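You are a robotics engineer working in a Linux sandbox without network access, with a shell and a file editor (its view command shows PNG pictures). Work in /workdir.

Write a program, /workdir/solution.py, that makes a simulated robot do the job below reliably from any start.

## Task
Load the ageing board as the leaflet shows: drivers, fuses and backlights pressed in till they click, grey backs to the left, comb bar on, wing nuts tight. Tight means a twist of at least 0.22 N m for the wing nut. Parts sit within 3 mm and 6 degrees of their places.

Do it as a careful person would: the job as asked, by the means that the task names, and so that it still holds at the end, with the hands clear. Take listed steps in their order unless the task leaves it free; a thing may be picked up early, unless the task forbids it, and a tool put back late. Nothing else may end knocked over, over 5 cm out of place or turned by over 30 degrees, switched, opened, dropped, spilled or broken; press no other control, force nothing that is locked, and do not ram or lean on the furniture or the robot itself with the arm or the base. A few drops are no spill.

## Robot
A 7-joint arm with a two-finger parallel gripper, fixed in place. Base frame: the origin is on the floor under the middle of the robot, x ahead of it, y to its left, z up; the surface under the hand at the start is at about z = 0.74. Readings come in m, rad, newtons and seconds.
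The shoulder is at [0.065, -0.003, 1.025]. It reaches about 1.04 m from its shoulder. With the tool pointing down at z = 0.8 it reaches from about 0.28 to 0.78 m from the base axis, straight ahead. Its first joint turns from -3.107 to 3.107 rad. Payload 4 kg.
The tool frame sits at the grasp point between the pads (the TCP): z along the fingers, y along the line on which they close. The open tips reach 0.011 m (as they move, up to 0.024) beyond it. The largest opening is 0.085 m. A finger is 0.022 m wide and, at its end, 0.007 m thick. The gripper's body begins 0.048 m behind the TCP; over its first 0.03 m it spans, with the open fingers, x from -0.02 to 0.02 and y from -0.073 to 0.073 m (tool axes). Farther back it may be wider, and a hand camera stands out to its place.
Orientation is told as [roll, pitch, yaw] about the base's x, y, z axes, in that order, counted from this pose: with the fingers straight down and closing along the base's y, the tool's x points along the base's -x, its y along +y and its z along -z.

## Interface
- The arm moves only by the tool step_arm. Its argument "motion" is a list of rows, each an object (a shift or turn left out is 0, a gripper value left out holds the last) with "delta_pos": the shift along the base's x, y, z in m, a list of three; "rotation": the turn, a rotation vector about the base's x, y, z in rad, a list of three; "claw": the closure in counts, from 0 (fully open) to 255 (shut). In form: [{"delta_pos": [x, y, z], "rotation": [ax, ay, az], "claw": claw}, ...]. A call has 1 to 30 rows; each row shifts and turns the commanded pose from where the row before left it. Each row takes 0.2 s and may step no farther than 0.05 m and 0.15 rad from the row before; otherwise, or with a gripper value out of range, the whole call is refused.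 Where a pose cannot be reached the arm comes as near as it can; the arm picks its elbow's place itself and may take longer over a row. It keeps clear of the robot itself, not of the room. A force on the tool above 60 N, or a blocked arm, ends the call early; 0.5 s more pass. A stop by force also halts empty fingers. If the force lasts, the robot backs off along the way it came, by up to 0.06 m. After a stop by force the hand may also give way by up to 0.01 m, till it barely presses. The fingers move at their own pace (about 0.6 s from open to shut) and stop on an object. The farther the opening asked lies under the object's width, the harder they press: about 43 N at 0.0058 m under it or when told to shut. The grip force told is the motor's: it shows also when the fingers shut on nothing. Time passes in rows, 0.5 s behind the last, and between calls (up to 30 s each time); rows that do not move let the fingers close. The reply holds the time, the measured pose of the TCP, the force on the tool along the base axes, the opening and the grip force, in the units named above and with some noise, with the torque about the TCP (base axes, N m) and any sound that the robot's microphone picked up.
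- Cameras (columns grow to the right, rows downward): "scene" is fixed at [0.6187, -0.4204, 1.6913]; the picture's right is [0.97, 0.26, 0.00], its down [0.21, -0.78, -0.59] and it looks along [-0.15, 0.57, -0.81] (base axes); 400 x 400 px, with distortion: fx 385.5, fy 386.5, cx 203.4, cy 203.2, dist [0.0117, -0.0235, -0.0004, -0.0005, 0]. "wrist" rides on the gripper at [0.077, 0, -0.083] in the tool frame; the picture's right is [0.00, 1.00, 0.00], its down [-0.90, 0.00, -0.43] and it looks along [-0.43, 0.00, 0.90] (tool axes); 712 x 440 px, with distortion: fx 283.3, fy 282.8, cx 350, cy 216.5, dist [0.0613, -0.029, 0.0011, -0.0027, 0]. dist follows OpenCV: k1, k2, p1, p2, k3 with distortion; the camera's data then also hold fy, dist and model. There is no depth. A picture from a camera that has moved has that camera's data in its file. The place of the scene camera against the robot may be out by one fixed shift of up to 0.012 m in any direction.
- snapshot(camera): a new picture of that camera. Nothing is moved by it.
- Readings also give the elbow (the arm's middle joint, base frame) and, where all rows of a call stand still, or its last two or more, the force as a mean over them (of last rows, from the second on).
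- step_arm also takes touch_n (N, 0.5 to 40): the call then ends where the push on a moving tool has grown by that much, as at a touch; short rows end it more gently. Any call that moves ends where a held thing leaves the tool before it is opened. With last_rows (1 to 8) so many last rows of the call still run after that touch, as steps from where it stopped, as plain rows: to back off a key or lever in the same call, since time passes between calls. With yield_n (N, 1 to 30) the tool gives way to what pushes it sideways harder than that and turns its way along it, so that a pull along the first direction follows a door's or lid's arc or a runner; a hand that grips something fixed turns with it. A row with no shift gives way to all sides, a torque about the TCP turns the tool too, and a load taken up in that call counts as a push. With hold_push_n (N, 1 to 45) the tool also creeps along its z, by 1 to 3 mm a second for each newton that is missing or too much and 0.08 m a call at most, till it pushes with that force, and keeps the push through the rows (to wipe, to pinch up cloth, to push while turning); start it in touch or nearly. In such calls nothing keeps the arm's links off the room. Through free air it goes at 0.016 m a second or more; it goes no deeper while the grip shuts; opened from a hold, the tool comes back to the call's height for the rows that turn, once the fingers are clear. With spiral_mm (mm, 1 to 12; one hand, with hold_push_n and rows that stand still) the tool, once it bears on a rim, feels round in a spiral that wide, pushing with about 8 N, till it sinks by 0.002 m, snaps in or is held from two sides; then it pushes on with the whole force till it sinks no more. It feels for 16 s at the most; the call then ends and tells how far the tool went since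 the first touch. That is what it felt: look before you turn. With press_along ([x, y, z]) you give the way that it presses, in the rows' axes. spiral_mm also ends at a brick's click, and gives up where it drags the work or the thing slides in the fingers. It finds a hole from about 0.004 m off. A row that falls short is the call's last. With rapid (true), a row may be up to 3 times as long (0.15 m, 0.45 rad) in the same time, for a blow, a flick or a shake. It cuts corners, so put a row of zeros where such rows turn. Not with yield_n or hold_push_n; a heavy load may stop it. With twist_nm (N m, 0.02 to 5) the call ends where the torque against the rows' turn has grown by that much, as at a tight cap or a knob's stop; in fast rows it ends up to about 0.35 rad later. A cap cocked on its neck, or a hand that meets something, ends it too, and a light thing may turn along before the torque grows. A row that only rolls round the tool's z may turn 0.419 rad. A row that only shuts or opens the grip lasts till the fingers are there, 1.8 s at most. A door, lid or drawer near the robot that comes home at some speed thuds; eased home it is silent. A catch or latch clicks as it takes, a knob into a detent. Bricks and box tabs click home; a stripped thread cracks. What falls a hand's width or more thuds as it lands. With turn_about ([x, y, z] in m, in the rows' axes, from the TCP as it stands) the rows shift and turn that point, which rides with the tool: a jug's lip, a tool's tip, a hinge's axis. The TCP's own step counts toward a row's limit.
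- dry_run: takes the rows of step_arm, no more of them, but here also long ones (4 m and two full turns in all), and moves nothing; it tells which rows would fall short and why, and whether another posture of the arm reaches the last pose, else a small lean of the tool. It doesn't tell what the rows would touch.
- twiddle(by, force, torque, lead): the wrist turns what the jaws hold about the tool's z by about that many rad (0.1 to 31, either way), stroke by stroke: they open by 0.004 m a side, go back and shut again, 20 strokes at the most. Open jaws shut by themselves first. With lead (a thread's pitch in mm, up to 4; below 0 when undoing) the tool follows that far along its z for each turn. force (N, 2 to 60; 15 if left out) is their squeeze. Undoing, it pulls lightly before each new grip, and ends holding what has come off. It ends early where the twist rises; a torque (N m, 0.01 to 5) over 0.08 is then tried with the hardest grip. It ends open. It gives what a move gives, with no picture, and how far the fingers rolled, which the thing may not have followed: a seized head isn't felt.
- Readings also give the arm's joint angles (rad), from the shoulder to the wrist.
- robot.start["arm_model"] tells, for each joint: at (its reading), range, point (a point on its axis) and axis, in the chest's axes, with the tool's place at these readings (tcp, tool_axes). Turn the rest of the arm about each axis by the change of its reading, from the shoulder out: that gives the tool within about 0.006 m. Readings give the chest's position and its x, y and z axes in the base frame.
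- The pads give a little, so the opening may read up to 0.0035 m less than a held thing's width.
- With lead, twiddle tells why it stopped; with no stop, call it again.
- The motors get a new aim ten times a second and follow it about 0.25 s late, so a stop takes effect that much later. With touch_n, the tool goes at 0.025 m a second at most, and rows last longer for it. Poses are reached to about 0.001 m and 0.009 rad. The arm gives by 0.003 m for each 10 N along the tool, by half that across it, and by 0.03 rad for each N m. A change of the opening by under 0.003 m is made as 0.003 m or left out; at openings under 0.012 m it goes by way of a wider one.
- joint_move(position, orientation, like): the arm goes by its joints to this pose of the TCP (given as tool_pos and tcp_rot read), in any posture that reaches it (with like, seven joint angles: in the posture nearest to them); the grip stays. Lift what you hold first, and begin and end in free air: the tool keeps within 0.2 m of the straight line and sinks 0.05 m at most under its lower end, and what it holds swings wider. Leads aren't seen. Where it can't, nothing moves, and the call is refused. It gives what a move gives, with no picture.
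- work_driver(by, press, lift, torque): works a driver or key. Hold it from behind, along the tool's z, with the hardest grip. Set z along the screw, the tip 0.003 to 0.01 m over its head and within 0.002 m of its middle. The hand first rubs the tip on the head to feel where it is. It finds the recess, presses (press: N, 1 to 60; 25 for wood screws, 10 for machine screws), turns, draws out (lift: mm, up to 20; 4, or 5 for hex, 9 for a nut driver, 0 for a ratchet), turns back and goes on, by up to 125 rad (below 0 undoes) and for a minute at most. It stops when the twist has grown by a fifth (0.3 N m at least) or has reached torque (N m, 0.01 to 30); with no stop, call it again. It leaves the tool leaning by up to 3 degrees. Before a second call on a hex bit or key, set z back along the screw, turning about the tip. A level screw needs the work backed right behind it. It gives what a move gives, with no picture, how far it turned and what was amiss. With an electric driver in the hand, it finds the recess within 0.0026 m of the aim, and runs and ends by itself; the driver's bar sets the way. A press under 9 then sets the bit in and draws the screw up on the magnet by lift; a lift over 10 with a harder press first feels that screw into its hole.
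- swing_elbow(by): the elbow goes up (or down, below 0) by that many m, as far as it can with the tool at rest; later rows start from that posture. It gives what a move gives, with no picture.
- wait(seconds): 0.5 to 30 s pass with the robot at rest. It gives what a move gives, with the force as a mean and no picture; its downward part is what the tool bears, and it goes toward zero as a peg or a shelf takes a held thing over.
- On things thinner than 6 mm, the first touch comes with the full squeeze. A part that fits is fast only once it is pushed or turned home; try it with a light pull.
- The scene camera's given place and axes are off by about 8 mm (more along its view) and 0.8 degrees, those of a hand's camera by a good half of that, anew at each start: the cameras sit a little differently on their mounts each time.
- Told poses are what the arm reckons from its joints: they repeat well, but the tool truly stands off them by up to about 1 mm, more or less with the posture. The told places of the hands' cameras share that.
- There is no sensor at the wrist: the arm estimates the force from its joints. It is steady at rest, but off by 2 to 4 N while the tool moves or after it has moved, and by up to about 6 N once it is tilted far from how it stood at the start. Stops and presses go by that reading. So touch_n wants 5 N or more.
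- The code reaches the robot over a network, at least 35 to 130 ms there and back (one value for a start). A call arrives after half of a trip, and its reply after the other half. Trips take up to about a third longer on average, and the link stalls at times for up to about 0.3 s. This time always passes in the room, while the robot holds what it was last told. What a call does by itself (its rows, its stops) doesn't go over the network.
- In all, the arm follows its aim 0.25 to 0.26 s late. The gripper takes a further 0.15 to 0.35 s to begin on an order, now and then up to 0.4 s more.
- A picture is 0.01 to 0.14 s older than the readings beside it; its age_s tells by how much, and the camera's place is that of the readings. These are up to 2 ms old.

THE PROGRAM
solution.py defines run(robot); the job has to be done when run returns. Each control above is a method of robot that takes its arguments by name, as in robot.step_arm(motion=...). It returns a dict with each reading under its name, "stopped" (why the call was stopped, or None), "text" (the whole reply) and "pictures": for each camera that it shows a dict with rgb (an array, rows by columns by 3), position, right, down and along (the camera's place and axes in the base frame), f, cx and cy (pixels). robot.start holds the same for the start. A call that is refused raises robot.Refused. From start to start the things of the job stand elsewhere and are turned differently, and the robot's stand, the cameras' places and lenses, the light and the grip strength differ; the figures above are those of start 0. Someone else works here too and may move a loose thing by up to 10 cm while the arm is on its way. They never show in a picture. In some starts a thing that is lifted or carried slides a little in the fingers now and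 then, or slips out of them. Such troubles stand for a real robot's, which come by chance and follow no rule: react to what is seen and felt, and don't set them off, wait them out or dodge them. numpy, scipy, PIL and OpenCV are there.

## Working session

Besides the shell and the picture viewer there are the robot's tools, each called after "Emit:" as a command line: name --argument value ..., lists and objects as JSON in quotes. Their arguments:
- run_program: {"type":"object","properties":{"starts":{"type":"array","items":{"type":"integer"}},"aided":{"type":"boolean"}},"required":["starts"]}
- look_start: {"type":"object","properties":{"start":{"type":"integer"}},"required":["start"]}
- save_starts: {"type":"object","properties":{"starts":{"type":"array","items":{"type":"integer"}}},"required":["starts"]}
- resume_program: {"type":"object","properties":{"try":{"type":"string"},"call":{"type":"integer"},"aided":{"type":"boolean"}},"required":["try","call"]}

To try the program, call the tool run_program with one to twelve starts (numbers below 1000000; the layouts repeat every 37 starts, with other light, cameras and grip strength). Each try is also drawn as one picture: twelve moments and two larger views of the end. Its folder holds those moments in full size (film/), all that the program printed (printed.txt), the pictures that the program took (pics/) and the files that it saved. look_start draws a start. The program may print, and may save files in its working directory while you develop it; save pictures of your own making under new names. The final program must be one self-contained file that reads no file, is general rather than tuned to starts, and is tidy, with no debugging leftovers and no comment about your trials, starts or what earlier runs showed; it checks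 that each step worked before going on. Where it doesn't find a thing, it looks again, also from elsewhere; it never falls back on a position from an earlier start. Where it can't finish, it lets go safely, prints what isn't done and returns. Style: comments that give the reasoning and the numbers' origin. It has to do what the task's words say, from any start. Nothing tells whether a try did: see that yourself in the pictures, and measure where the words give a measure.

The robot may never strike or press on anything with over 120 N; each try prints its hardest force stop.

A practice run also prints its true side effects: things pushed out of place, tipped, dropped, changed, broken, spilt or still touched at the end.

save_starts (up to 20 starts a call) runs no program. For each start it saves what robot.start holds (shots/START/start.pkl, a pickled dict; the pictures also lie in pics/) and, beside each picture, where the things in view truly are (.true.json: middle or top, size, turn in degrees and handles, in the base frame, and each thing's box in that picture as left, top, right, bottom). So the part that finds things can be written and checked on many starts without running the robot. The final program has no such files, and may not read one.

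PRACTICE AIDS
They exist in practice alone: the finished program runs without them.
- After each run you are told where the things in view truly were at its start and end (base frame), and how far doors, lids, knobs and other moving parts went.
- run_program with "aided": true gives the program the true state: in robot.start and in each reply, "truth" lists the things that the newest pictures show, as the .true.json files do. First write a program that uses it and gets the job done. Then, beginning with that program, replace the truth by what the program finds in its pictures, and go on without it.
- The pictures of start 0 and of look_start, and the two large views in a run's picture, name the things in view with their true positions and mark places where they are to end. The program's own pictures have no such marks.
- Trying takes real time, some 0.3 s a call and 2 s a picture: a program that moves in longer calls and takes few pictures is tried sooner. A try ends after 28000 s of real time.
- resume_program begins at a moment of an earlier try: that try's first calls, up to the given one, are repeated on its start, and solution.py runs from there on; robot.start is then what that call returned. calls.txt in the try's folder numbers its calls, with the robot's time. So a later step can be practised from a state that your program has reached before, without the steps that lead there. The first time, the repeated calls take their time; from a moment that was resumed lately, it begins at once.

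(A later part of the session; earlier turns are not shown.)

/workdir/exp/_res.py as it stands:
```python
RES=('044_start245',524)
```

```bash
cd /workdir && wc -l src/*.py && cat mk.sh rs.sh
```

```text
   203 src/10_geom.py
   188 src/20_fit.py
   272 src/30_arm.py
   190 src/40_things.py
   408 src/50_bench.py
   423 src/60_plan.py
   305 src/70_eyes.py
   409 src/80_job.py
  2398 total
#!/bin/sh
# mk.sh [extra files]: development build with logging
cd /workdir && cat src/*.py exp/dbg.py "$@" > solution.py && python -m pyflakes solution.py 2>/dev/null | head; python -m py_compile solution.py
#!/bin/sh
# rs.sh RUN N [x,y,z of the lost part] [extra files]: build for resuming
cd /workdir; r=$1; n=$2; l=$3; shift; shift; shift
echo "RES=('$r',$n${l:+,($l)})" > exp/_res.py; ./mk.sh exp/_res.py exp/resume.py "$@"
```

```bash
cd /workdir && cat src/60_plan.py
```

```text
# ---------------------------------------------------------------- ways and grasps

HOVER = 0.035       # the hand takes its last picture this far over a grasp


class Mover:
    """Takes the hand, and what it holds, from pose to pose without touching anything."""

    def __init__(self, arm, bench):
        self.arm, self.bench = arm, bench

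    def possible(self, pose, hand, obstacles, strain=0.6):
        """Whether the arm reaches the pose without much strain, and it and `hand` are clear there."""
        kinematics = self.arm.kinematics
        return (kinematics.strain(pose.p, pose.R) < strain
                and not (hand.at(pose) + kinematics.forearm(pose)).meets(obstacles))

    def accessible(self, pose, hand, obstacles):
        """Whether the pose is possible, and the arm is also long enough to come down to it over the tallest part."""
        return self.possible(pose, hand, obstacles) and self.possible(pose.raised(0.1), hand, obstacles, 1.5)

    def ways(self, start, goal, hand, floor, strain=2.5):
        """Sweeps from over the start to over the goal that go no higher than they must, nor lower than
        `floor` over the table. They keep 12 mm from all that is known, and from a layer of 22 mm on the
        table, where someone may have put something. Nothing overhangs, so higher is always clear too."""
        obstacles = (self.bench.obstacles(margin=0) + self.bench.layer(22)).grown(12 * MM)
        start, goal = (p.raised(max(0, self.bench.table + floor - p.p[2])) for p in (start, goal))
        for bulge in (0, -0.08, 0.08, -0.16, 0.16):
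            poses = sweep(start, goal, bulge)
            lifts = [bisect.bisect(range(40), False, key=lambda cm: not hand.at(p.raised(cm / 100)).meets(obstacles))
                     if hand.at(p).meets(obstacles) else 0 for p in poses]
            # The arm lags by over a row and cuts corners, so it rises three poses early and sinks as late.
            poses = [p.raised(cm / 100) for p, cm in zip(poses, maximum_filter1d(lifts, 7))]
            if not strain or all(self.possible(p, hand, obstacles, strain) for p in poses[::-2]):
                yield poses

    def best_way(self, start, goal, hand, load, **options):
        """The first way there is, or, with a part in the hand, the one on which a fall does least harm:
        the further it falls the further it bounces, in among the fixtures or over the table's edge."""
        def harm(way):
            points = np.array([pose(load.p[0]) for pose in way])
            fall, among = points[:, 2] - self.bench.table, self.bench.height_under(points) > self.bench.table
            return (fall + 0.1 * among + 10 * np.maximum(0.04 + 0.6 * fall - self.bench.inland(points), 0)).sum()

        for floor in (0, 0.15, 0.3):
            ways = self.ways(start, goal, hand, floor, **options)
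            if way := min(ways, key=harm, default=None) if len(load.p) else next(ways, None):
                return way
        return None

    def unwind(self):
        """Goes by the joints into an easy posture, high over everything. With the hand leaning
        50 degrees out there the wrist is nearly straight, so it can flip back without a wide swing."""
        arm, out = self.arm, level(self.arm.aim.p)
        arm.climb(self.bench.table + 0.35)
        pose = Pose(0.7 * out + UP * (self.bench.table + 0.42), hand_axes(out, 50 * DEG))
        arm.joint_move(pose, arm.joints)
        arm.joint_move(pose, arm.kinematics.angles(pose.p, pose.R))

    def go(self, goal, opening=None, load=Boxes.around()):
        arm = self.arm
        arm.raise_elbow()
        if arm.twisted:
            self.unwind()
        hand = hand_boxes(arm.width) + hand_boxes(opening or arm.width) + load
        # If there is no direct way, the hand goes by way of an easy pose half way round. On the way
        # there the strain only gets less.
        out = level(level(arm.aim.p) + level(goal.p))
        easy = Pose(0.5 * out + UP * (self.bench.table + 0.12), hand_axes(out))
        ways = [self.best_way(arm.aim, goal, hand, load)]
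        if ways[0] is None:
            ways = [self.best_way(arm.aim, easy, hand, load, strain=None), self.best_way(easy, goal, hand, load)]
        if None in ways:
            raise Trouble("there is no clear way for the hand")
        for way in ways:
            if way[0].p[2] > arm.aim.p[2] + MM:
                arm.move(way[0])
            for leg in np.array_split(np.arange(1, len(way)), (len(way) + 10) // 12):
                arm.move(*(way[k] for k in leg), opening=opening)
                arm.raise_elbow()
        if arm.aim.p[2] > goal.p[2] + 2 * MM:
            arm.move(goal, step=0.03)

    def rise(self):
        """Draws the fingers up from where they are, by more than the deepest holder's 25 mm."""
        self.arm.move(backed(self.arm.aim, HOVER), step=0.013)

    def tip_poses(self, place, part=None):
        """The poses, the easiest first, with the shut finger tips on a place (a pose) of the part."""
        obstacles = self.bench.obstacles(part)
        for lean, yaws in ((0, (0, 90, 180, 270)), *((lean, range(15, 360, 30)) for lean in (0, 25, -25, 45))):
            tools = [tips_at(hand_axes(heading(bearing(place.y) + yaw * DEG), lean * DEG), place.p) for yaw in yaws]
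            for tool in sorted(tools, key=lambda t: self.arm.kinematics.strain(t.p, t.R)):
                if self.accessible(tool.raised(2 * MM), hand_boxes(MM), obstacles):
                    yield tool

    def lower_tips(self, tool, scope):
        """Lowers the shut finger tips from `scope` above the pose to `scope` below it. Returns how far
        above it they met something."""
        self.go(tool.raised(scope + 0.01), MM)
        return self.arm.lower(tool.p[2] - scope, 7) - scope

    def touch(self, place, scope, part=None):
        for tool in self.tip_poses(place, part):
            return self.lower_tips(tool, scope)
        raise Trouble("there is no room for the finger tips")


# hand: the tool's pose in the part's frame. axis: the part's direction that closing turns square to
# the pads. opening: of the fingers before and after the grip. depth: how far inside its rim the
# worse pad bears on the part.
Grasp = namedtuple("Grasp", "cost hand axis width opening depth")
SHAKY = 20                              # the cost of a grasp that fails as often as not
LEANS = np.arange(-40, 66, 5) * DEG     # with more the camera (below 0) or the wrist would touch the table
SHIFTS = [(aside, up) for aside in (0, -4, 4, -8, 8, -12, 12) for up in (0, 2.5, 5)] + [(0, 8), (-6, 8), (6, 8)]


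def closing_lines(kind, pose, axis):
    """The lines to close along for a grip, each with the part's direction that ends up on it, and
    how far the part is askew then. A slight tilt is ignored. A part with thin edges that has
    rolled over onto one of them is also taken with level fingers, and friction holds it askew."""
    for own in np.unique(np.round([s * twin.R @ axis for twin in kind.twins for s in (1, -1)], 6) + 0.0, axis=0):
        y = pose.R @ own
        if abs(y[2]) < np.sin(50 * DEG):
            yield y if abs(y[2]) > 0.08 else level(y), own, 0
        if axis is EX and kind in (NUT, CARD) and 0.08 < abs(y[2]) < 0.5:
            yield level(y), level(y) @ pose.R, y[2]


def pad_depth(kind, faces, hand, width):
    """How far inside its rim the worse pad bears on its face of the part. It is 0 if that is
    under 1.5 mm, where a pad rides over the edge, or if more of the hand touches the part."""
    seen, boxes = hand.inv(), hand_boxes(width)
    depth = min(np.minimum(11 * MM - np.abs(x), tip_reach(width) - z).max(initial=0)
                for x, _, z in (seen(face).T for face in faces))
    part = kind.boxes.at(seen)
    bad = (depth < 1.5 * MM or boxes[FINGERS].grown(-0.7 * MM * EY).meets(part)
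           or boxes[BEHIND].meets(part.grown(2 * MM)))
    return 0 if bad else depth


def grasps_of(kind, pose, floor, grips, shifts):
    """The grasps of a part that lies in this pose on a top at the height `floor`: each grip at
    each lean, and shifted aside and upwards by each pair of `shifts` (mm)."""
    for rank, (axis, thickness, point, bite) in enumerate(grips):
        centre = pose(point)
        bite = min(bite, centre[2] - floor - 0.6 * MM)
        for y, square, skew in closing_lines(kind, pose, axis):
            width = np.ptp(kind.corners @ square) if skew else thickness
            across = (kind.shell - point) @ square
            faces = [kind.shell[np.abs(across - side * width / 2) < 0.7 * MM] for side in (1, -1)]
            for lean in LEANS:
                R = hand_axes(np.cross(y, -UP), lean)
                R = turn(turn_onto(R[:, 1], y)) @ R
                # A leaning pad (22 mm wide) holds with its lower corner, which goes `bite` deep.
                sin = abs(np.sin(lean))
                x = max(0, 11 * MM - bite * sin) * min(1, 2 * sin)
                reach = (bite - (11 * MM - x) * sin) / np.cos(lean)
                tool = pose_with(R, [-np.sign(lean) * x, 0, tip_reach(width) - reach], centre)
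                ways = np.array([level(np.cross(y, UP)), rising(tool)]) * MM
                for aside, up in shifts:
                    hand = pose.inv() @ tool.shifted([aside, up] @ ways)
                    depth = pad_depth(kind, faces, hand, width)
                    if depth:
                        cost = 0.8 * min(rank, 2) + 4 * skew ** 2 + (3.5 * MM / depth) ** 2 + 0.08 * (abs(aside) + up)
                        # A nut on its side rolls on its hub, and a wing dives under a pad that is not well past it.
                        cost += SHAKY * (kind is NUT and abs(pose.z[2]) < 0.35 and depth < (3.1 if skew else 4.5) * MM)
                        yield Grasp(cost, hand, square, width, max(width + 5.5 * MM, 14 * MM), depth)


@functools.cache
def resting_grasps(kind, way):
    return list(grasps_of(kind, kind.resting(kind.lies[way], np.zeros(3)), 0, kind.grips, SHIFTS[:15]))


def laying(tool, floor):
    """The tool's poses for laying down the bar when it stands on end with its top in the fingers. It
    turns between the pads, while the hand comes upright. The arc is 15 per cent wider than high, so that
    the foot is drawn along and never jammed."""
    (yaw, lean, _), pads = stance(tool), UP * (tip_reach(24 * MM) - 5 * MM)
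    height = tool(pads)[2] - floor - 9 * MM
    return [pose_with(hand_axes(heading(yaw), lean * np.cos(angle)), pads,
                      tool(pads) - height * (1.15 * np.sin(angle) * level(tool.z) + (1 - np.cos(angle)) * UP))
            for angle in np.linspace(0, np.pi / 2, 15)]


class Planner:
    """Finds how to take a part and where to put it, so that it gets to its slot in the end.

    The fingers close along a level line, and the hand leans about that line. A part that lies
    on its side is taken with a lean one way and stood up with a lean the other way. If that
    cannot be done in one go, the part is first put on a free spot or in an empty holder.
    """

    REGRASP = 1.5       # the cost of one more grasp; a hand that leans by 70 degrees costs as much
    DETOUR = 2          # the cost of carrying the part a metre further

    def __init__(self, mover, part, home, without=()):
        self.mover, self.bench, self.part, self.kind, self.home = mover, mover.bench, part, part.kind, home
        self.obstacles = self.bench.obstacles(part, *without)

    def spots(self):
        return self.bench.free_spots(self.part, self.home.p)

    def works(self, grasp, pose):
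        """Whether the hand can be in this grasp of the part at this pose, and can rise from there."""
        tool, hand = pose @ grasp.hand, hand_boxes(grasp.opening) + hand_boxes(grasp.width)
        return (self.mover.possible(tool, hand, self.obstacles)
                and not hand.at(backed(tool, 0.015)).meets(self.obstacles)
                and self.mover.possible(backed(tool, 0.035).raised(0.065), hand, self.obstacles, 1.5))

    def efforts(self, grasps, poses):
        """For each pose of the part and each grasp a quick figure that is least with the fingers down
        and the arm at ease; infinite if it is out of the question."""
        axes, points = np.array([g.hand.R for g in grasps]), np.array([g.hand.p for g in grasps])
        corners = np.array([g.hand(hand_boxes(g.opening)[LOWEST].corners().reshape(-1, 3)) for g in grasps])
        efforts = np.full((len(poses), len(grasps)), np.inf)
        for row, pose in zip(efforts, poses):
            x, y, z = (pose.R[2] @ axes).T
            lean = np.arctan2(x, -z)
            k = np.flatnonzero((np.abs(y) < 0.77) & (np.abs(lean - LEANS.mean()) < 58 * DEG))
            k = k[(corners[k] @ pose.R[2]).min(1) + pose.p[2] > self.bench.table]
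            if len(k):
                strain = self.mover.arm.kinematics.strain(pose(points[k]), pose.R @ axes[k])
                row[k] = np.where(strain < 0.6, lean[k] ** 2 + 8 * y[k] ** 2 + 2 * strain, np.inf)
        return efforts

    def stages(self):
        """Where the part can be put in between: the pose it then rests in, the number of that way
        of lying, and the poses to let it go in, each with a cost."""
        kind = self.kind
        for spot, (way, rest) in itertools.product(self.spots, enumerate(kind.rests)):
            upright = rest[2, 2] > 0.99
            if kind is NUT and rest[2, 1] > 0.99:       # on its hub alone it would roll onto a wing
                continue
            # A nut tips over only at 44 degrees, so it falls onto its foot from 28.
            tilts = {0: 0} if kind is not NUT else {0: 0, 15: 0.2, 28: 0.6} if upright else {0: 1}
            tilts.update({-tilt: cost for tilt, cost in tilts.items()})
            for yaw in range(0, 360 // len(kind.twins) if upright else 360, 30):
                R = turn(UP * (bearing(spot) + yaw * DEG)) @ rest
                # Where the finger tips stand out under the part, it may fall the last 3 mm.
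                yield kind.resting(R, spot), way, [(kind.resting(R @ turn(EX * tilt * DEG), spot + 3 * MM * UP), cost)
                                                   for tilt, cost in tilts.items()]
        for pose in self.bench.empty_holders(self.part):
            yield pose, len(kind.lies) - 1, [(pose, 0.5)]

    def search(self, own, stages):
        """The cheapest way home by the stages: its cost, its first grasp and the pose that this leads to.
        The costs are the quick figures; only the grasps of the way that looks best are tested in full."""
        kind, home = self.kind, len(stages) + 1
        sets = [own] + [resting_grasps(kind, way) for way in range(len(kind.lies) * bool(stages))]
        grasps, owner = sum(sets, []), np.repeat(np.arange(len(sets)), [len(s) for s in sets])
        starts = [self.part.pose] + [rest for rest, _, _ in stages]
        take = self.efforts(grasps, starts) + [g.cost for g in grasps]
        take[owner != np.array([[0]] + [[way + 1] for _, way, _ in stages])] = np.inf
        # Each end is a pose to take the part to, the number of the start that follows, and a cost.
        ends = [(self.home @ twin, home, 0) for twin in kind.twins]
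        ends += [(pose @ twin, k + 1, cost + self.REGRASP) for k, (_, _, releases) in enumerate(stages)
                 for pose, cost in releases for twin in kind.twins]
        # As a last resort a part that is propped up goes to a free spot as it is, and lies down there.
        if stages and not self.bench.laid_flat(kind, starts[0]) and not self.part.seated:
            ends += [(kind.resting(turn(UP * yaw * DEG) @ starts[0].R, spot).raised(4 * MM), home, 15)
                     for spot in self.spots if span(spot - starts[0].p) > 0.04 for yaw in range(0, 360, 60)]
        poses, following, costs = zip(*ends)
        detours = [span(pose.p - starts[0].p) + span(pose.p - self.home.p) - span(starts[0].p - self.home.p)
                   for pose in poses]
        leave = self.efforts(grasps, poses) + (costs + self.DETOUR * np.array(detours))[:, None]
        # A part that is held less than 5 mm deep turns between the pads when it is pressed in.
        leave[:len(kind.twins)] += [np.inf if -g.hand.z[2] < np.cos(kind.slant)
                                    else 6 * (kind.clicks and g.depth < 5 * MM) for g in grasps]
        works = functools.cache(lambda g, pose: self.works(grasps[g], pose))
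        while True:
            value = np.append(np.full(home, np.inf), 0)
            for _ in range(4 if stages else 1):
                onward = leave + value[list(following), None]
                value[:home] = (take + onward.min(0)).min(1)
            if value[0] == np.inf:
                return np.inf, None, None
            start, steps = 0, []
            while start != home and len(steps) < 4:
                best = (take[start] + onward.min(0)).argmin()
                end = onward[:, best].argmin()
                # Each grasp between these two poses that is found wanting is struck out.
                for g in np.argsort(take[start] + leave[end]):
                    if np.isinf(take[start, g] + leave[end, g]):
                        break
                    if not works(g, starts[start]):
                        take[start, g] = np.inf
                    elif not works(g, poses[end]):
                        leave[end, g] = np.inf
                    else:
                        break
                steps.append(np.isfinite(take[start, best] + leave[end, best]) and (grasps[best], poses[end]))
                start = following[end]
            if all(steps):
                return value[0], *steps[0]

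    def grasps(self, grips, shifts, chance):
        """The grasps that work where the part lies. `chance` (0 or more) shuffles their costs by that much,
        so that one that has failed is not tried for ever."""
        pose, floor = self.part.pose, self.bench.under(self.part.middle)[2]
        return [grasp._replace(cost=grasp.cost + chance * np.random.random())
                for grasp in grasps_of(self.kind, pose, floor, grips, shifts) if self.works(grasp, pose)]

    def plan(self, chance):
        """The next grasp and the pose to take the part to, or None. The search widens till it finds a cheap way."""
        kind, pose = self.kind, self.part.pose
        if kind is BAR and pose.z[2] < abs(pose.y[2]):
            return self.righting(chance)
        for grips, shifts, staged, cheap in ((kind.grips, SHIFTS[:2], False, 2.5), (kind.grips, SHIFTS, True, 9),
                                             (kind.grips + kind.spare_grips, SHIFTS, True, np.inf)):
            own = self.grasps(grips, shifts, chance)
            cost, grasp, end = self.search(own, list(self.stages()) if staged else []) if own else (np.inf,) * 3
            if cost < cheap:
                wide = grasp._replace(opening=max(grasp.opening, grasp.width + 10 * MM))
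                return wide if self.works(wide, pose) and self.works(wide, end) else grasp, end
        return None

    def righting(self, chance):
        """For a bar that has fallen and is not top side up: a grasp, and a pose on the free strip before
        the board from which it gets top side up; or None. From its side it is turned till it leans by 45
        degrees, and falls the rest, since it tips at 60. The hand cannot get under it to roll it off its
        back, so then it goes end over end."""
        pose, bench, ends = self.part.pose, self.bench, []
        on_side = abs(pose.y[2]) > abs(pose.z[2])
        for y, x, twin, sign in itertools.product((-140, -160, -120, -180, -200), (0, -60, 60, -120, 120),
                                                  BAR.twins, (1, -1)):
            flat = bench.board @ flat_pose(mm(x, y, -BOARD_HEIGHT)) @ twin
            room = BAR.boxes.at(flat).grown(mm(40, 8, -2))
            if not room.meets(self.obstacles) and bench.inland(room.corners()).min() > 0.015:
                ends.append(BAR.resting(flat.R @ turn(EX * sign * 45 * DEG), flat.p) if on_side else
                            BAR.resting(flat.R @ turn(EY * sign * 85 * DEG), flat(mm(sign * 165, 0, 0))))
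        grips = [(UP, 14, (0, 0, 7), -5)] if on_side else [(EY, 24, (x, 0, 7), 6) for x in (-135, 135)]
        tries = [(grasp.cost - 3 * down + k / len(ends), grasp, end)
                 for grasp in self.grasps(in_metres(grips), SHIFTS[:3], chance)
                 for k, end in enumerate(ends) if (down := -end.R[2] @ grasp.hand.z) > 0.2]
        for _, grasp, end in sorted(tries, key=lambda t: t[0]):
            tools = [end @ grasp.hand] if on_side else laying(end @ grasp.hand, bench.table)
            if all(self.mover.possible(tool, hand_boxes(grasp.opening), self.obstacles, 1.5)
                   for tool in [tools[0].raised(0.06)] + tools):
                return grasp, end
        return None

    def blocker(self):
        """A tube that stands in the way of every plan, or None. Far out the hand has to lean, and
        cannot get at a part behind the tubes."""
        tubes = [p for p in self.bench.parts if p.kind is TUBE and p is not self.part and p.pose and not p.fitted]
        tubes.sort(key=lambda tube: span(tube.middle - self.part.middle))
        for some in [[tube] for tube in tubes] + [tubes] * (len(tubes) > 1):
            if Planner(self.mover, self.part, self.home, some).plan(0):
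                return some[0]
        return None

    # Where a part cannot be gripped, it is pushed with the shut finger tips. Such a push is given as the
    # tool's pose at its start and a shift.

    def openness(self, point):
        """The share of the directions in which the fingers could close on the part at the point."""
        width = min(2 * self.kind.radius, 0.04) + 6 * MM
        hand, near = hand_boxes(width), self.obstacles.near(point, 0.3)

        def clear(yaw, lean):
            tips = point + UP * (1.5 * MM + 11 * MM * np.sin(lean))
            tool = pose_with(hand_axes(heading(yaw), lean), UP * tip_reach(width), tips)
            return self.mover.possible(tool, hand, near)

        return np.mean([any(clear((yaw + back) * DEG, lean * DEG) for lean in (0, 25, 45) for back in (0, 180))
                        for yaw in range(0, 180, 20)])

    def escapes(self):
        """Level shifts, the best first, that take the part to where the hand has more room, or at least
        towards the open table."""
        kind, bench, middle = self.kind, self.bench, self.part.middle
        solid = (bench.known(self.part) + bench.tops()).near(middle, kind.radius + 0.15).grown(-1.5 * MM)
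        points, shifts = self.part.pose(kind.shell[::12]), {}
        brink = min(bench.inland(points).min(), 0.05)       # it comes no nearer to the table's edge than this
        for way in map(heading, np.arange(0, 360, 15) * DEG):
            # It slides till more of it runs into something; a little further, that may turn it aside.
            free = next((d for d in np.arange(0, 0.12, 3 * MM)
                         if solid.holds(points + d * way).sum() > solid.holds(points).sum() + 2), 0.12)
            for distance in {min(free + 0.01, limit) for limit in (0.02, 0.04, 0.07, 0.12)}:
                end = bench.under(middle + min(distance, free) * way)
                if free > 4 * MM and bench.inland(points + distance * way).min() > brink:
                    shifts[self.openness(end) - 2 * min((span(end - spot) for spot in self.spots), default=0)
                           - 0.3 * self.part.in_vain(way, end) + 0.05 * np.random.random()] = distance * way
        return [shifts[worth] for worth in sorted(shifts, reverse=True)]

    def pushers(self, way, point):
        """Tool axes, the most upright first, for a push along `way` from near the point. A flat side of
        the tips faces the part. The hand may lean any way, but over the part by 50 degrees at most, or
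        it would jam it."""
        tilts = [heading(side * DEG) * lean * DEG for lean in range(12, 61, 12) for side in range(0, 360, 15)]
        upright = [hand_axes(heading(bearing(way) + yaw * DEG)) for yaw in (0, 90, 180, 270)]
        axes = upright + [turn(tilt) @ R for tilt in tilts for R in upright]
        tools = [tips_at(R, point) for R in axes if R[:, 2] @ way > np.tan(50 * DEG) * R[2, 2]]
        strains = self.mover.arm.kinematics.strain(np.array([t.p for t in tools]), np.array([t.R for t in tools]))
        near = self.obstacles.near(point, 0.4)
        return [t.R for t, strain in zip(tools, strains) if strain < 0.6 and not hand_boxes(MM).at(t).meets(near)]

    def shove(self):
        """A level push that takes the part clear, or None. One through its middle turns it least."""
        kind, pose, middle, hand = self.kind, self.part.pose, self.part.middle, hand_boxes(MM)
        if self.part.seated or kind is TUBE and pose.tilt < 15 * DEG:
            return None
        body, corners = kind.boxes.at(pose).grown(2 * MM), pose(kind.corners)
        heights = [z for z in corners[:, 2].min() + mm(1, 5, 12, 26) if z < corners[:, 2].max() - 1.5 * MM]
        tries = [(k + 6 * abs(aside), shift, aside) for k, shift in enumerate(self.escapes()) for aside in (0, 1, -1)]
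        for _, shift, aside in sorted(tries, key=lambda t: t[0]) if heights else ():
            way = unit(shift)
            tips = middle * [1, 1, 0] + 0.4 * aside * kind.radius * np.cross(UP, way)
            behind = tips + way * (((corners - middle) @ way).min() - 8 * MM) + UP * (heights[-1] + 2 * MM)
            for R, z in itertools.product(self.pushers(way, behind)[:40], heights):
                tool = tips_at(R, tips + UP * z)
                back = bisect.bisect(range(250), False,
                                     key=lambda n: not hand.at(tool.shifted(-n * MM * way)).meets(body))
                tool = tool.shifted(-back * MM * way)
                if back and all(self.mover.accessible(tool.shifted(some).raised(2 * MM), hand, self.obstacles)
                                for some in np.linspace(0, shift, 10)):
                    return tool, shift
        return None
```

```bash
cd /workdir && cat src/80_job.py
```

```text
# ---------------------------------------------------------------- the job

class Job:
    CLEAR = 0.016       # a held part's foot is this far over its socket or stud for the last picture

    def __init__(self, robot):
        self.arm, self.bench = Arm(robot), Bench()
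        self.mover = Mover(self.arm, self.bench)
        self.eyes = Eyes(self.mover)
        self.undone = ["the whole job"]
        # The part in the hand, its grasp and its pose in the tool frame; where it and the tool were at first.
        self.part = self.grasp = self.held = self.origin = self.first_tool = None

    # Taking and leaving parts.

    def pick(self, part, grasp, least):
        """Takes the part if a last picture bears out at least the given share of its outline."""
        arm, kind = self.arm, part.kind
        for _ in range(2):
            hover = backed(part.pose @ grasp.hand, HOVER)
            # The bar's place along its length shows only at an end, so the camera goes over one.
            aside = hover.shifted(level(hover.x) * 0.075).raised(0.02)
            if kind is BAR and self.mover.possible(aside, hand_boxes(grasp.opening), self.bench.obstacles()):
                hover = aside
            self.mover.go(hover, grasp.opening)
            pose, share = self.eyes.refit(self.eyes.shoot(), part)
            moved = np.linalg.norm(pose(kind.middle) - part.middle)
            if share < least or moved > 0.015:
                raise Trouble(f"the {kind.name} is not where it was")
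            part.pose = pose
            if moved < 3 * MM:
                break
        tool = part.pose @ grasp.hand
        if span(backed(tool, HOVER).p - arm.aim.p) > 0.01:
            self.mover.go(backed(tool, HOVER))
        arm.move(backed(tool, HOVER - 0.01))
        # For a thin part that lies flat every tenth of a mm counts, so the tips go down till they touch.
        gap = hand_boxes(grasp.opening)[FINGERS].at(tool).corners()[..., 2].min() - self.bench.under(part.middle)[2]
        further = gap + 2 * MM if gap < 3 * MM and grasp.depth < 6 * MM else 0
        if arm.lower(tool.p[2] - further, 7 if further else 12, rising(tool)) > further + 2.5 * MM:
            raise Trouble(f"something keeps the fingers off the {kind.name}")
        arm.grip(grasp.width - 8 * MM)      # the full force, but not the travel to wedge a part under a pad
        # Closing centres the part between the pads and squares it to them.
        held = arm.pose.inv() @ part.pose
        centre = held(grasp.hand([0, 0, tip_reach(grasp.width)]))
        held = held.turned(turn_onto(held.R @ grasp.axis, EY), centre).shifted(-EY * centre[1])
        self.part, self.grasp, self.held, self.origin, self.first_tool = part, grasp, held, part.pose, arm.pose
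        part.doubt(part.pose)
        self.check_grip()
        self.mover.rise()
        self.check_grip()

    def check_grip(self):
        if abs(self.arm.width - self.grasp.width) > min(2.5 * MM, self.grasp.width / 2):
            raise Trouble(f"the {self.part.kind.name} is not in the fingers as it should be")

    def carry(self, pose):
        """Brings the held part to the pose."""
        self.mover.go(pose @ self.held.inv(), load=self.part.kind.boxes.at(self.held).grown(2 * MM))
        self.check_grip()

    def let_go(self, pose):
        """Opens the fingers and lifts them off the part, which is now at the pose."""
        self.arm.ease_off()
        self.arm.grip(self.grasp.opening)
        self.part.pose, self.part = pose, None
        self.mover.rise()

    def sink(self, tool, slack):
        """Lowers the held part till it rests. Where it catches more than `slack` over the tool's pose,
        on a holder's rim, a stud's top or the shoulder under its thread, it feels round for the hole."""
        above = np.inf
        while True:
            before, above = above, self.arm.lower(tool.p[2] - 7 * MM, 7) - 7 * MM
            self.check_grip()
            if above < slack or above > before - 2 * MM:
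                return above < slack
            self.arm.press(10, spiral_mm=3)

    def check_hold(self, pressed=False):
        """Takes a picture, and reads from it how the part now sits in the hand."""
        view, before = self.eyes.shoot(), self.held
        self.held = self.eyes.in_hand(view, self.part.kind, before, self.first_tool, pressed)
        for flip in self.part.kind.flips[1:]:
            if np.linalg.norm(turn_between(self.held.R, before.R @ flip.R)) < 1:
                self.origin = self.origin @ flip
                raise Trouble(f"the {self.part.kind.name} is the other way round")
        return view

    def set_down(self, pose):
        """Puts the held part down at the pose, by feel. A holder's mouth can be 25 mm above that.
        A part that has sunk into a holder is placed by it; any other has to be looked at again."""
        part = self.part
        self.carry(pose.raised(0.04))
        self.check_hold()
        tool = pose @ self.held.inv()
        self.arm.move(tool.raised(0.032))
        sunk = self.sink(tool, 4 * MM)
        self.let_go(pose)
        part.measured = False
        if not (sunk and any(np.allclose(pose.p, holder.p) for holder in self.bench.empty_holders(part))):
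            part.doubt(pose)

    def lay_down(self, pose):
        """Stands the held bar on end in the pose, by feel, and lays it down from there."""
        arm, bar = self.arm, self.part
        self.carry(pose.raised(0.03))
        if not 2 * MM < arm.lower(arm.aim.p[2] - 0.045, 5) < 0.03:
            raise Trouble("the comb bar does not hang in the fingers as it should")
        try:
            arm.move(*laying(arm.aim, self.bench.table))
        finally:        # it has turned in the grip, so it cannot be taken back
            self.let_go(pose)
            bar.doubt(flat_pose(self.bench.under(pose.p - 0.19 * level(pose.z)), bearing(pose.z)))

    def shove(self, part, tool, shift):
        """Pushes a part with the shut finger tips. They feel for the top that it lies on, to stay just over
        it. They go slowly, since a part that is pinched against something shoots away."""
        arm = self.arm
        part.pushes.append((part.middle, unit(shift)))
        self.mover.lower_tips(tool, 1.5 * MM)
        arm.ease_off()
        part.doubt(part.pose.shifted(shift * [1, 1, 0]))
        if arm.rows(arm.path([arm.aim.shifted(shift)], 2.5 * MM), touch_n=10):
            arm.aim = arm.pose
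        arm.move(arm.aim.shifted(-3 * MM * unit(shift)))
        self.mover.rise()

    def put_aside(self, tube):
        """Stands a tube that is in the way on the table, with room for the hand all round it."""
        for spot in self.bench.free_spots(tube, tube.middle, 0.1):
            if step := Planner(self.mover, tube, flat_pose(spot)).plan(0):
                try:
                    self.pick(tube, step[0], 0.58)
                    self.set_down(step[1])
                except Trouble:
                    self.recover(tube)
                return self.eyes.find(tube)
        return False

    def recover(self, part):
        """Frees the hand after a trouble. A part that it still holds goes back where it came from."""
        arm, bench, part = self.arm, self.bench, self.part or part
        arm.ease_off()
        if self.part:
            now = arm.pose @ self.held
            if lifted := np.linalg.norm(now.p - self.origin.p) > 5 * MM:
                arm.grip(0)
            if lifted and arm.width > 1.5 * MM:
                self.grasp = self.grasp._replace(width=arm.width, opening=max(self.grasp.opening, arm.width + 6 * MM))
                return self.set_down(self.origin)
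            part.doubt(part.kind.resting(now.R, bench.under(now(part.kind.middle))) if lifted else self.origin)
            self.part = None
            arm.grip(max(self.grasp.opening, arm.width + 6 * MM))
        elif part.pose:
            part.doubt(part.pose)
        self.mover.rise()

    # Fitting parts.

    def line_up(self, slot, home, pressed):
        """Holds the part just over its slot, by a picture of both. Returns the tool's pose for the
        part's being home."""
        self.carry(home.raised(slot.depth + self.CLEAR))
        view = self.check_hold(pressed)
        board = self.eyes.board_near(view, slot, slot.kind.boxes.at(self.arm.pose @ self.held))
        tool = board @ self.bench.board.inv() @ home @ self.held.inv()
        self.arm.move(tool.raised(slot.depth + self.CLEAR / 2))
        return tool

    def enter(self, tool, slot):
        """Lowers the part into its socket or onto its stud; if it lands on the rim, it feels round.
        Returns whether it got past the rim."""
        arm, rim = self.arm, tool.p[2] + slot.depth - 0.8 * MM
        arm.lower(max(tool.p[2], rim - 9 * MM), 8)
        self.check_grip()
        if arm.pose.p[2] > rim:
            arm.press(12, spiral_mm=3)
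        return arm.pose.p[2] < rim

    def plug(self, tool, slot):
        """Pushes harder step by step till the part clicks. Before the last steps it feels round, in case
        the part stands on the rim after all. Returns whether the part is in its socket, clicked or not."""
        self.enter(tool, slot)
        for force in (20, 28, 35, None, 25, 35):
            self.check_grip()
            if force:
                self.arm.push(force)
            else:
                self.arm.ease_off()
                self.arm.press(12, spiral_mm=3)
            if self.clicked():
                return True
            off = self.arm.pose.p - tool.p
            if span(off) > 4 * MM or off[2] < -4 * MM:      # beside the socket, or the part turns in the grip
                return False
        return off[2] < slot.depth - 0.8 * MM

    def clicked(self):
        return "snap" in self.arm.sounds or "click" in self.arm.sounds

    def push_home(self, part):
        """Above 36 N a part slides in the grip, so a stiffer one is pushed with the shut finger tips.
        They go on pushing only while they stay on its top."""
        arm, top = self.arm, part.pose @ flat_pose(UP * part.kind.corners[:, 2].max())
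        self.mover.touch(top, 8 * MM, part)
        for force in (20, 30, 38, 45, 51):      # a fit takes up to 45 N, and the reading may be 6 N too high
            arm.push(force)
            off = arm.pose.p - top.p - UP * tip_reach(0)
            if self.clicked() or span(off) > 4 * MM or off[2] < -1.5 * MM:
                break
        arm.ease_off()
        self.mover.rise()

    def slide_on(self, tool, slot):
        """A tube or the bar goes down the studs till it rests."""
        if not self.sink(tool, 12 * MM):     # the part may have slid in the grip by 6 mm, and the bar catch 5 mm up
            return False
        if slot.kind is BAR:
            # One end may still sit on a stud's shoulder, 3 mm high; a wiggle under a light push frees it.
            sizes, rates = np.array([[1.5 * MM, 1.5 * MM, 0, 0, 0, 0.012], [1, 1.5, 0, 0, 0, 2.5]])
            wiggle = [self.arm.aim.nudged(sizes * np.sin(rates * t)) for t in np.linspace(0, 4 * np.pi, 29)[1:]]
            self.arm.press(5, self.arm.path(wiggle))
            self.arm.press(10)
        return True

    def start_thread(self, tool, slot):
        """Gives the nut its first turn as it is held, with a light push, as far as the wrist goes. It may
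        be held off its middle, so the hand goes round the nut's axis and not its own."""
        arm = self.arm
        if not self.enter(tool, slot):
            return False
        angles = np.arange(0, -2.6 - arm.joints[6], -0.14)
        arm.press(6, [arm.STILL] + arm.path(arm.aim.turned(UP * angle, arm.aim(self.held.p)) for angle in angles))
        self.check_grip()
        return True

    def run_down(self, nut, home):
        """Screws the nut down in half turns till it is tight. The pads take its 16 mm hub, with the
        wings between them so that it cannot slip; opened to 48 mm they pass round the wings."""
        arm, hub, wide = self.arm, 16 * MM, 48 * MM
        last = bearing(home.p) - 60 * DEG       # the hand's yaw at the end of each stroke
        height, stroke = nut.pose.p[2] - home.p[2], (bearing(nut.pose.x) - last - 0.1) % np.pi + 0.1
        for count in range(24):     # about 12 are needed
            height -= PITCH * stroke / (2 * np.pi)
            tool = Pose(home.p + UP * (max(height, 0) + 3.5 * MM + tip_reach(hub)), hand_axes(heading(last + stroke)))
            if count:
                arm.roll(np.pi, 0.4)
            else:
                self.mover.go(tool.raised(0.025), wide)
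            arm.move(tool, step=0.015)
            arm.grip(0)
            try:
                if abs(arm.width - hub) > 3 * MM:
                    raise Trouble("the wing nut is not on its stud")
                while (left := wrap(stance(arm.aim)[0] - last - 1) + 1) > 0.05:
                    if arm.roll(-left, twist_nm=0.3) and self.tighten():
                        return
            finally:
                arm.grip(wide)
            stroke = wrap(stance(arm.aim)[0] - last) + np.pi
        raise Trouble("the wing nut does not get tight")

    def tighten(self):
        """Turns on in small steps and reads the twist at rest after each. The readings have no true zero,
        so they count from those of the last dozen strokes, when the nut ran free. They scatter by 0.1 N m,
        so the mean of three has to lie nearly three times that over the 0.22 N m that count as tight."""
        arm, zero = self.arm, np.median(self.arm.twists[-60:])
        for step in range(1, 26):
            arm.rows(arm.roll_rows(-0.04, 0.05) + [arm.STILL] * 2)
            twist = np.mean(arm.twists[-3:]) - zero
            if step >= 3 and twist > 0.5:
                return True
            if step >= 5 and twist < 0.15:      # the stop was only noise
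                break
        return False

    def insert(self, slot, home):
        """Gets the held part into its socket or onto its stud, and lets go of it."""
        arm = self.arm
        method = {TUBE: self.slide_on, BAR: self.slide_on, NUT: self.start_thread}.get(slot.kind, self.plug)
        for tries in range(3):
            tool = self.line_up(slot, home, tries > 0)
            if method(tool, slot):
                now = arm.pose @ self.held
                return self.let_go(Pose([*home.p[:2], now.p[2]], now.R) if slot.kind is NUT else home)
            arm.ease_off()
            slid = arm.pose.p[2] - tool.p[2] - slot.depth
            if slot.kind is CARD and abs(slid) < 7 * MM:        # it stands on the rim, which tells where its foot is
                self.held = arm.pose.inv() @ (arm.pose @ self.held).raised(-slid)
            arm.move(arm.aim.raised(tool.p[2] + slot.depth + self.CLEAR - arm.aim.p[2]), step=0.01)
        raise Trouble(f"the {slot.name} does not go in")

    def is_down(self, part, home):
        """Whether a part in its slot needs no more pushing. A shoulder or a backlight can hold an
        end of the bar up by 3 to 5 mm, which a touch beside each stud shows."""
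        if part.kind is not BAR:
            return self.clicked() or not part.kind.clicks
        heights = []
        for x in STUDS:
            heights.append(self.mover.touch(home @ flat_pose(mm(0.8 * x, 0, 14)), 8 * MM, part))
            self.mover.rise()
        return np.abs(heights).max() < 1.6 * MM

    def secure(self, part, slot, home):
        """Sees to it that a part in its slot is tight or all the way down, and is still there with the hand off it."""
        if part.kind is NUT:
            self.run_down(part, home)
            return self.mover.rise()
        if part.kind.clicks and not self.clicked():
            self.push_home(part)
        if not self.is_down(part, home):
            raise Trouble(f"the {slot.name} is not all the way down")
        if not self.eyes.confirm(part):
            raise Trouble(f"the {slot.name} has not stayed in its place")

    def advance(self, part, slot, chance, stir):
        """Takes the part one step on its way to the slot. Returns whether it is there now."""
        home = self.bench.board @ slot.pose
        off, slack = part.middle - home(part.kind.middle), slot.depth if part.kind is NUT else 3 * MM
        inside = span(off) < 3 * MM and part.pose.tilt < 6 * DEG and off[2] < slack
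        if not (inside and self.is_down(part, home)):
            planner = Planner(self.mover, part, home)
            step = planner.plan(chance)
            if step is None and (tube := planner.blocker()) and self.put_aside(tube):
                return False
            low = part.middle[2] < self.bench.table + 0.05      # from higher up a push would make it fall
            poor = step is None or low and (stir or step[0].cost > SHAKY and len(part.pushes) < 3)
            if poor and (push := planner.shove()):
                self.shove(part, *push)
                return False
            if step is None:
                raise Trouble(f"the {slot.name} cannot be gripped where it lies")
            grasp, goal = step
            self.arm.sounds = ""
            self.pick(part, grasp, 0.35 if chance else 0.58)       # after a trouble its pose is fresh
            if not np.allclose(goal.p, home.p):
                (self.lay_down if part.kind is BAR and abs(goal.x[2]) > 0.9 else self.set_down)(goal)
                return False
            self.insert(slot, goal)
        self.secure(part, slot, home)
        return True

    def load(self, slot):
        """Brings a part of the right kind and colour to the slot, starting afresh after each trouble.
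        Returns whether that worked."""
        spare = [p for p in self.bench.parts if (p.kind, p.colour, p.fitted) == (slot.kind, slot.colour, False)]
        if not spare:
            raise Trouble(f"there is no part for the {slot.name}")
        part, troubles, upset = min(spare, key=lambda p: (p.given_up, p.pose is None)), 0, False
        self.arm.sounds = ""
        for step in range(1, 31):
            try:
                # A part that gives much trouble, or gets no nearer to its slot, is shifted first.
                stir = upset and troubles == 5 or step % 10 == 0
                if upset:
                    self.recover(part)
                upset = False
                if troubles > 7 or part.pose is None and not self.eyes.find(part):
                    break
                if self.advance(part, slot, 0.5 * troubles, stir):
                    part.fitted = True
                    self.undone.remove(slot.name)
                    return True
            except TROUBLES as trouble:
                print(f"At the {slot.name}: {trouble}.")
                troubles, upset = troubles + 1, True
        if upset:
            self.recover(part)
        part.given_up += 1
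        return False

    def work(self):
        self.eyes.survey()
        slots = leaflet_steps(self.bench.zone_colours)
        self.undone = [slot.name for slot in slots]
        for part in self.bench.parts:
            with contextlib.suppress(*TROUBLES):        # it is looked for again when its turn comes
                self.eyes.find(part)
        for kind, waiting in itertools.groupby(slots, key=lambda slot: slot.kind):
            # A part that has fallen in among its like may come free only when they are gone.
            for _ in range(2):
                waiting = [slot for slot in waiting if not self.load(slot)]
            if waiting:
                raise Trouble(f"the {waiting[0].name} could not be fitted")

    def put_back(self):
        """A part that is still held goes back where it came from; failing that, it is lowered till it touches."""
        with contextlib.suppress(Trouble):
            if self.part:
                self.recover(self.part)
        if self.part:
            self.arm.lower(self.bench.table, 7)
            self.let_go(self.arm.pose @ self.held)

    def withdraw(self):
        self.arm.climb(self.bench.table + 0.25)


def run(robot):
    job = Job(robot)
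    for step in (job.work, job.put_back, job.withdraw):
        try:
            step()
        except Exception as trouble:        # whatever it is, the hand still has to let go and get clear
            print(f"Stopped: {trouble}.")
    print("Not done: " + ", ".join(job.undone) if job.undone else "The board is loaded.")
```

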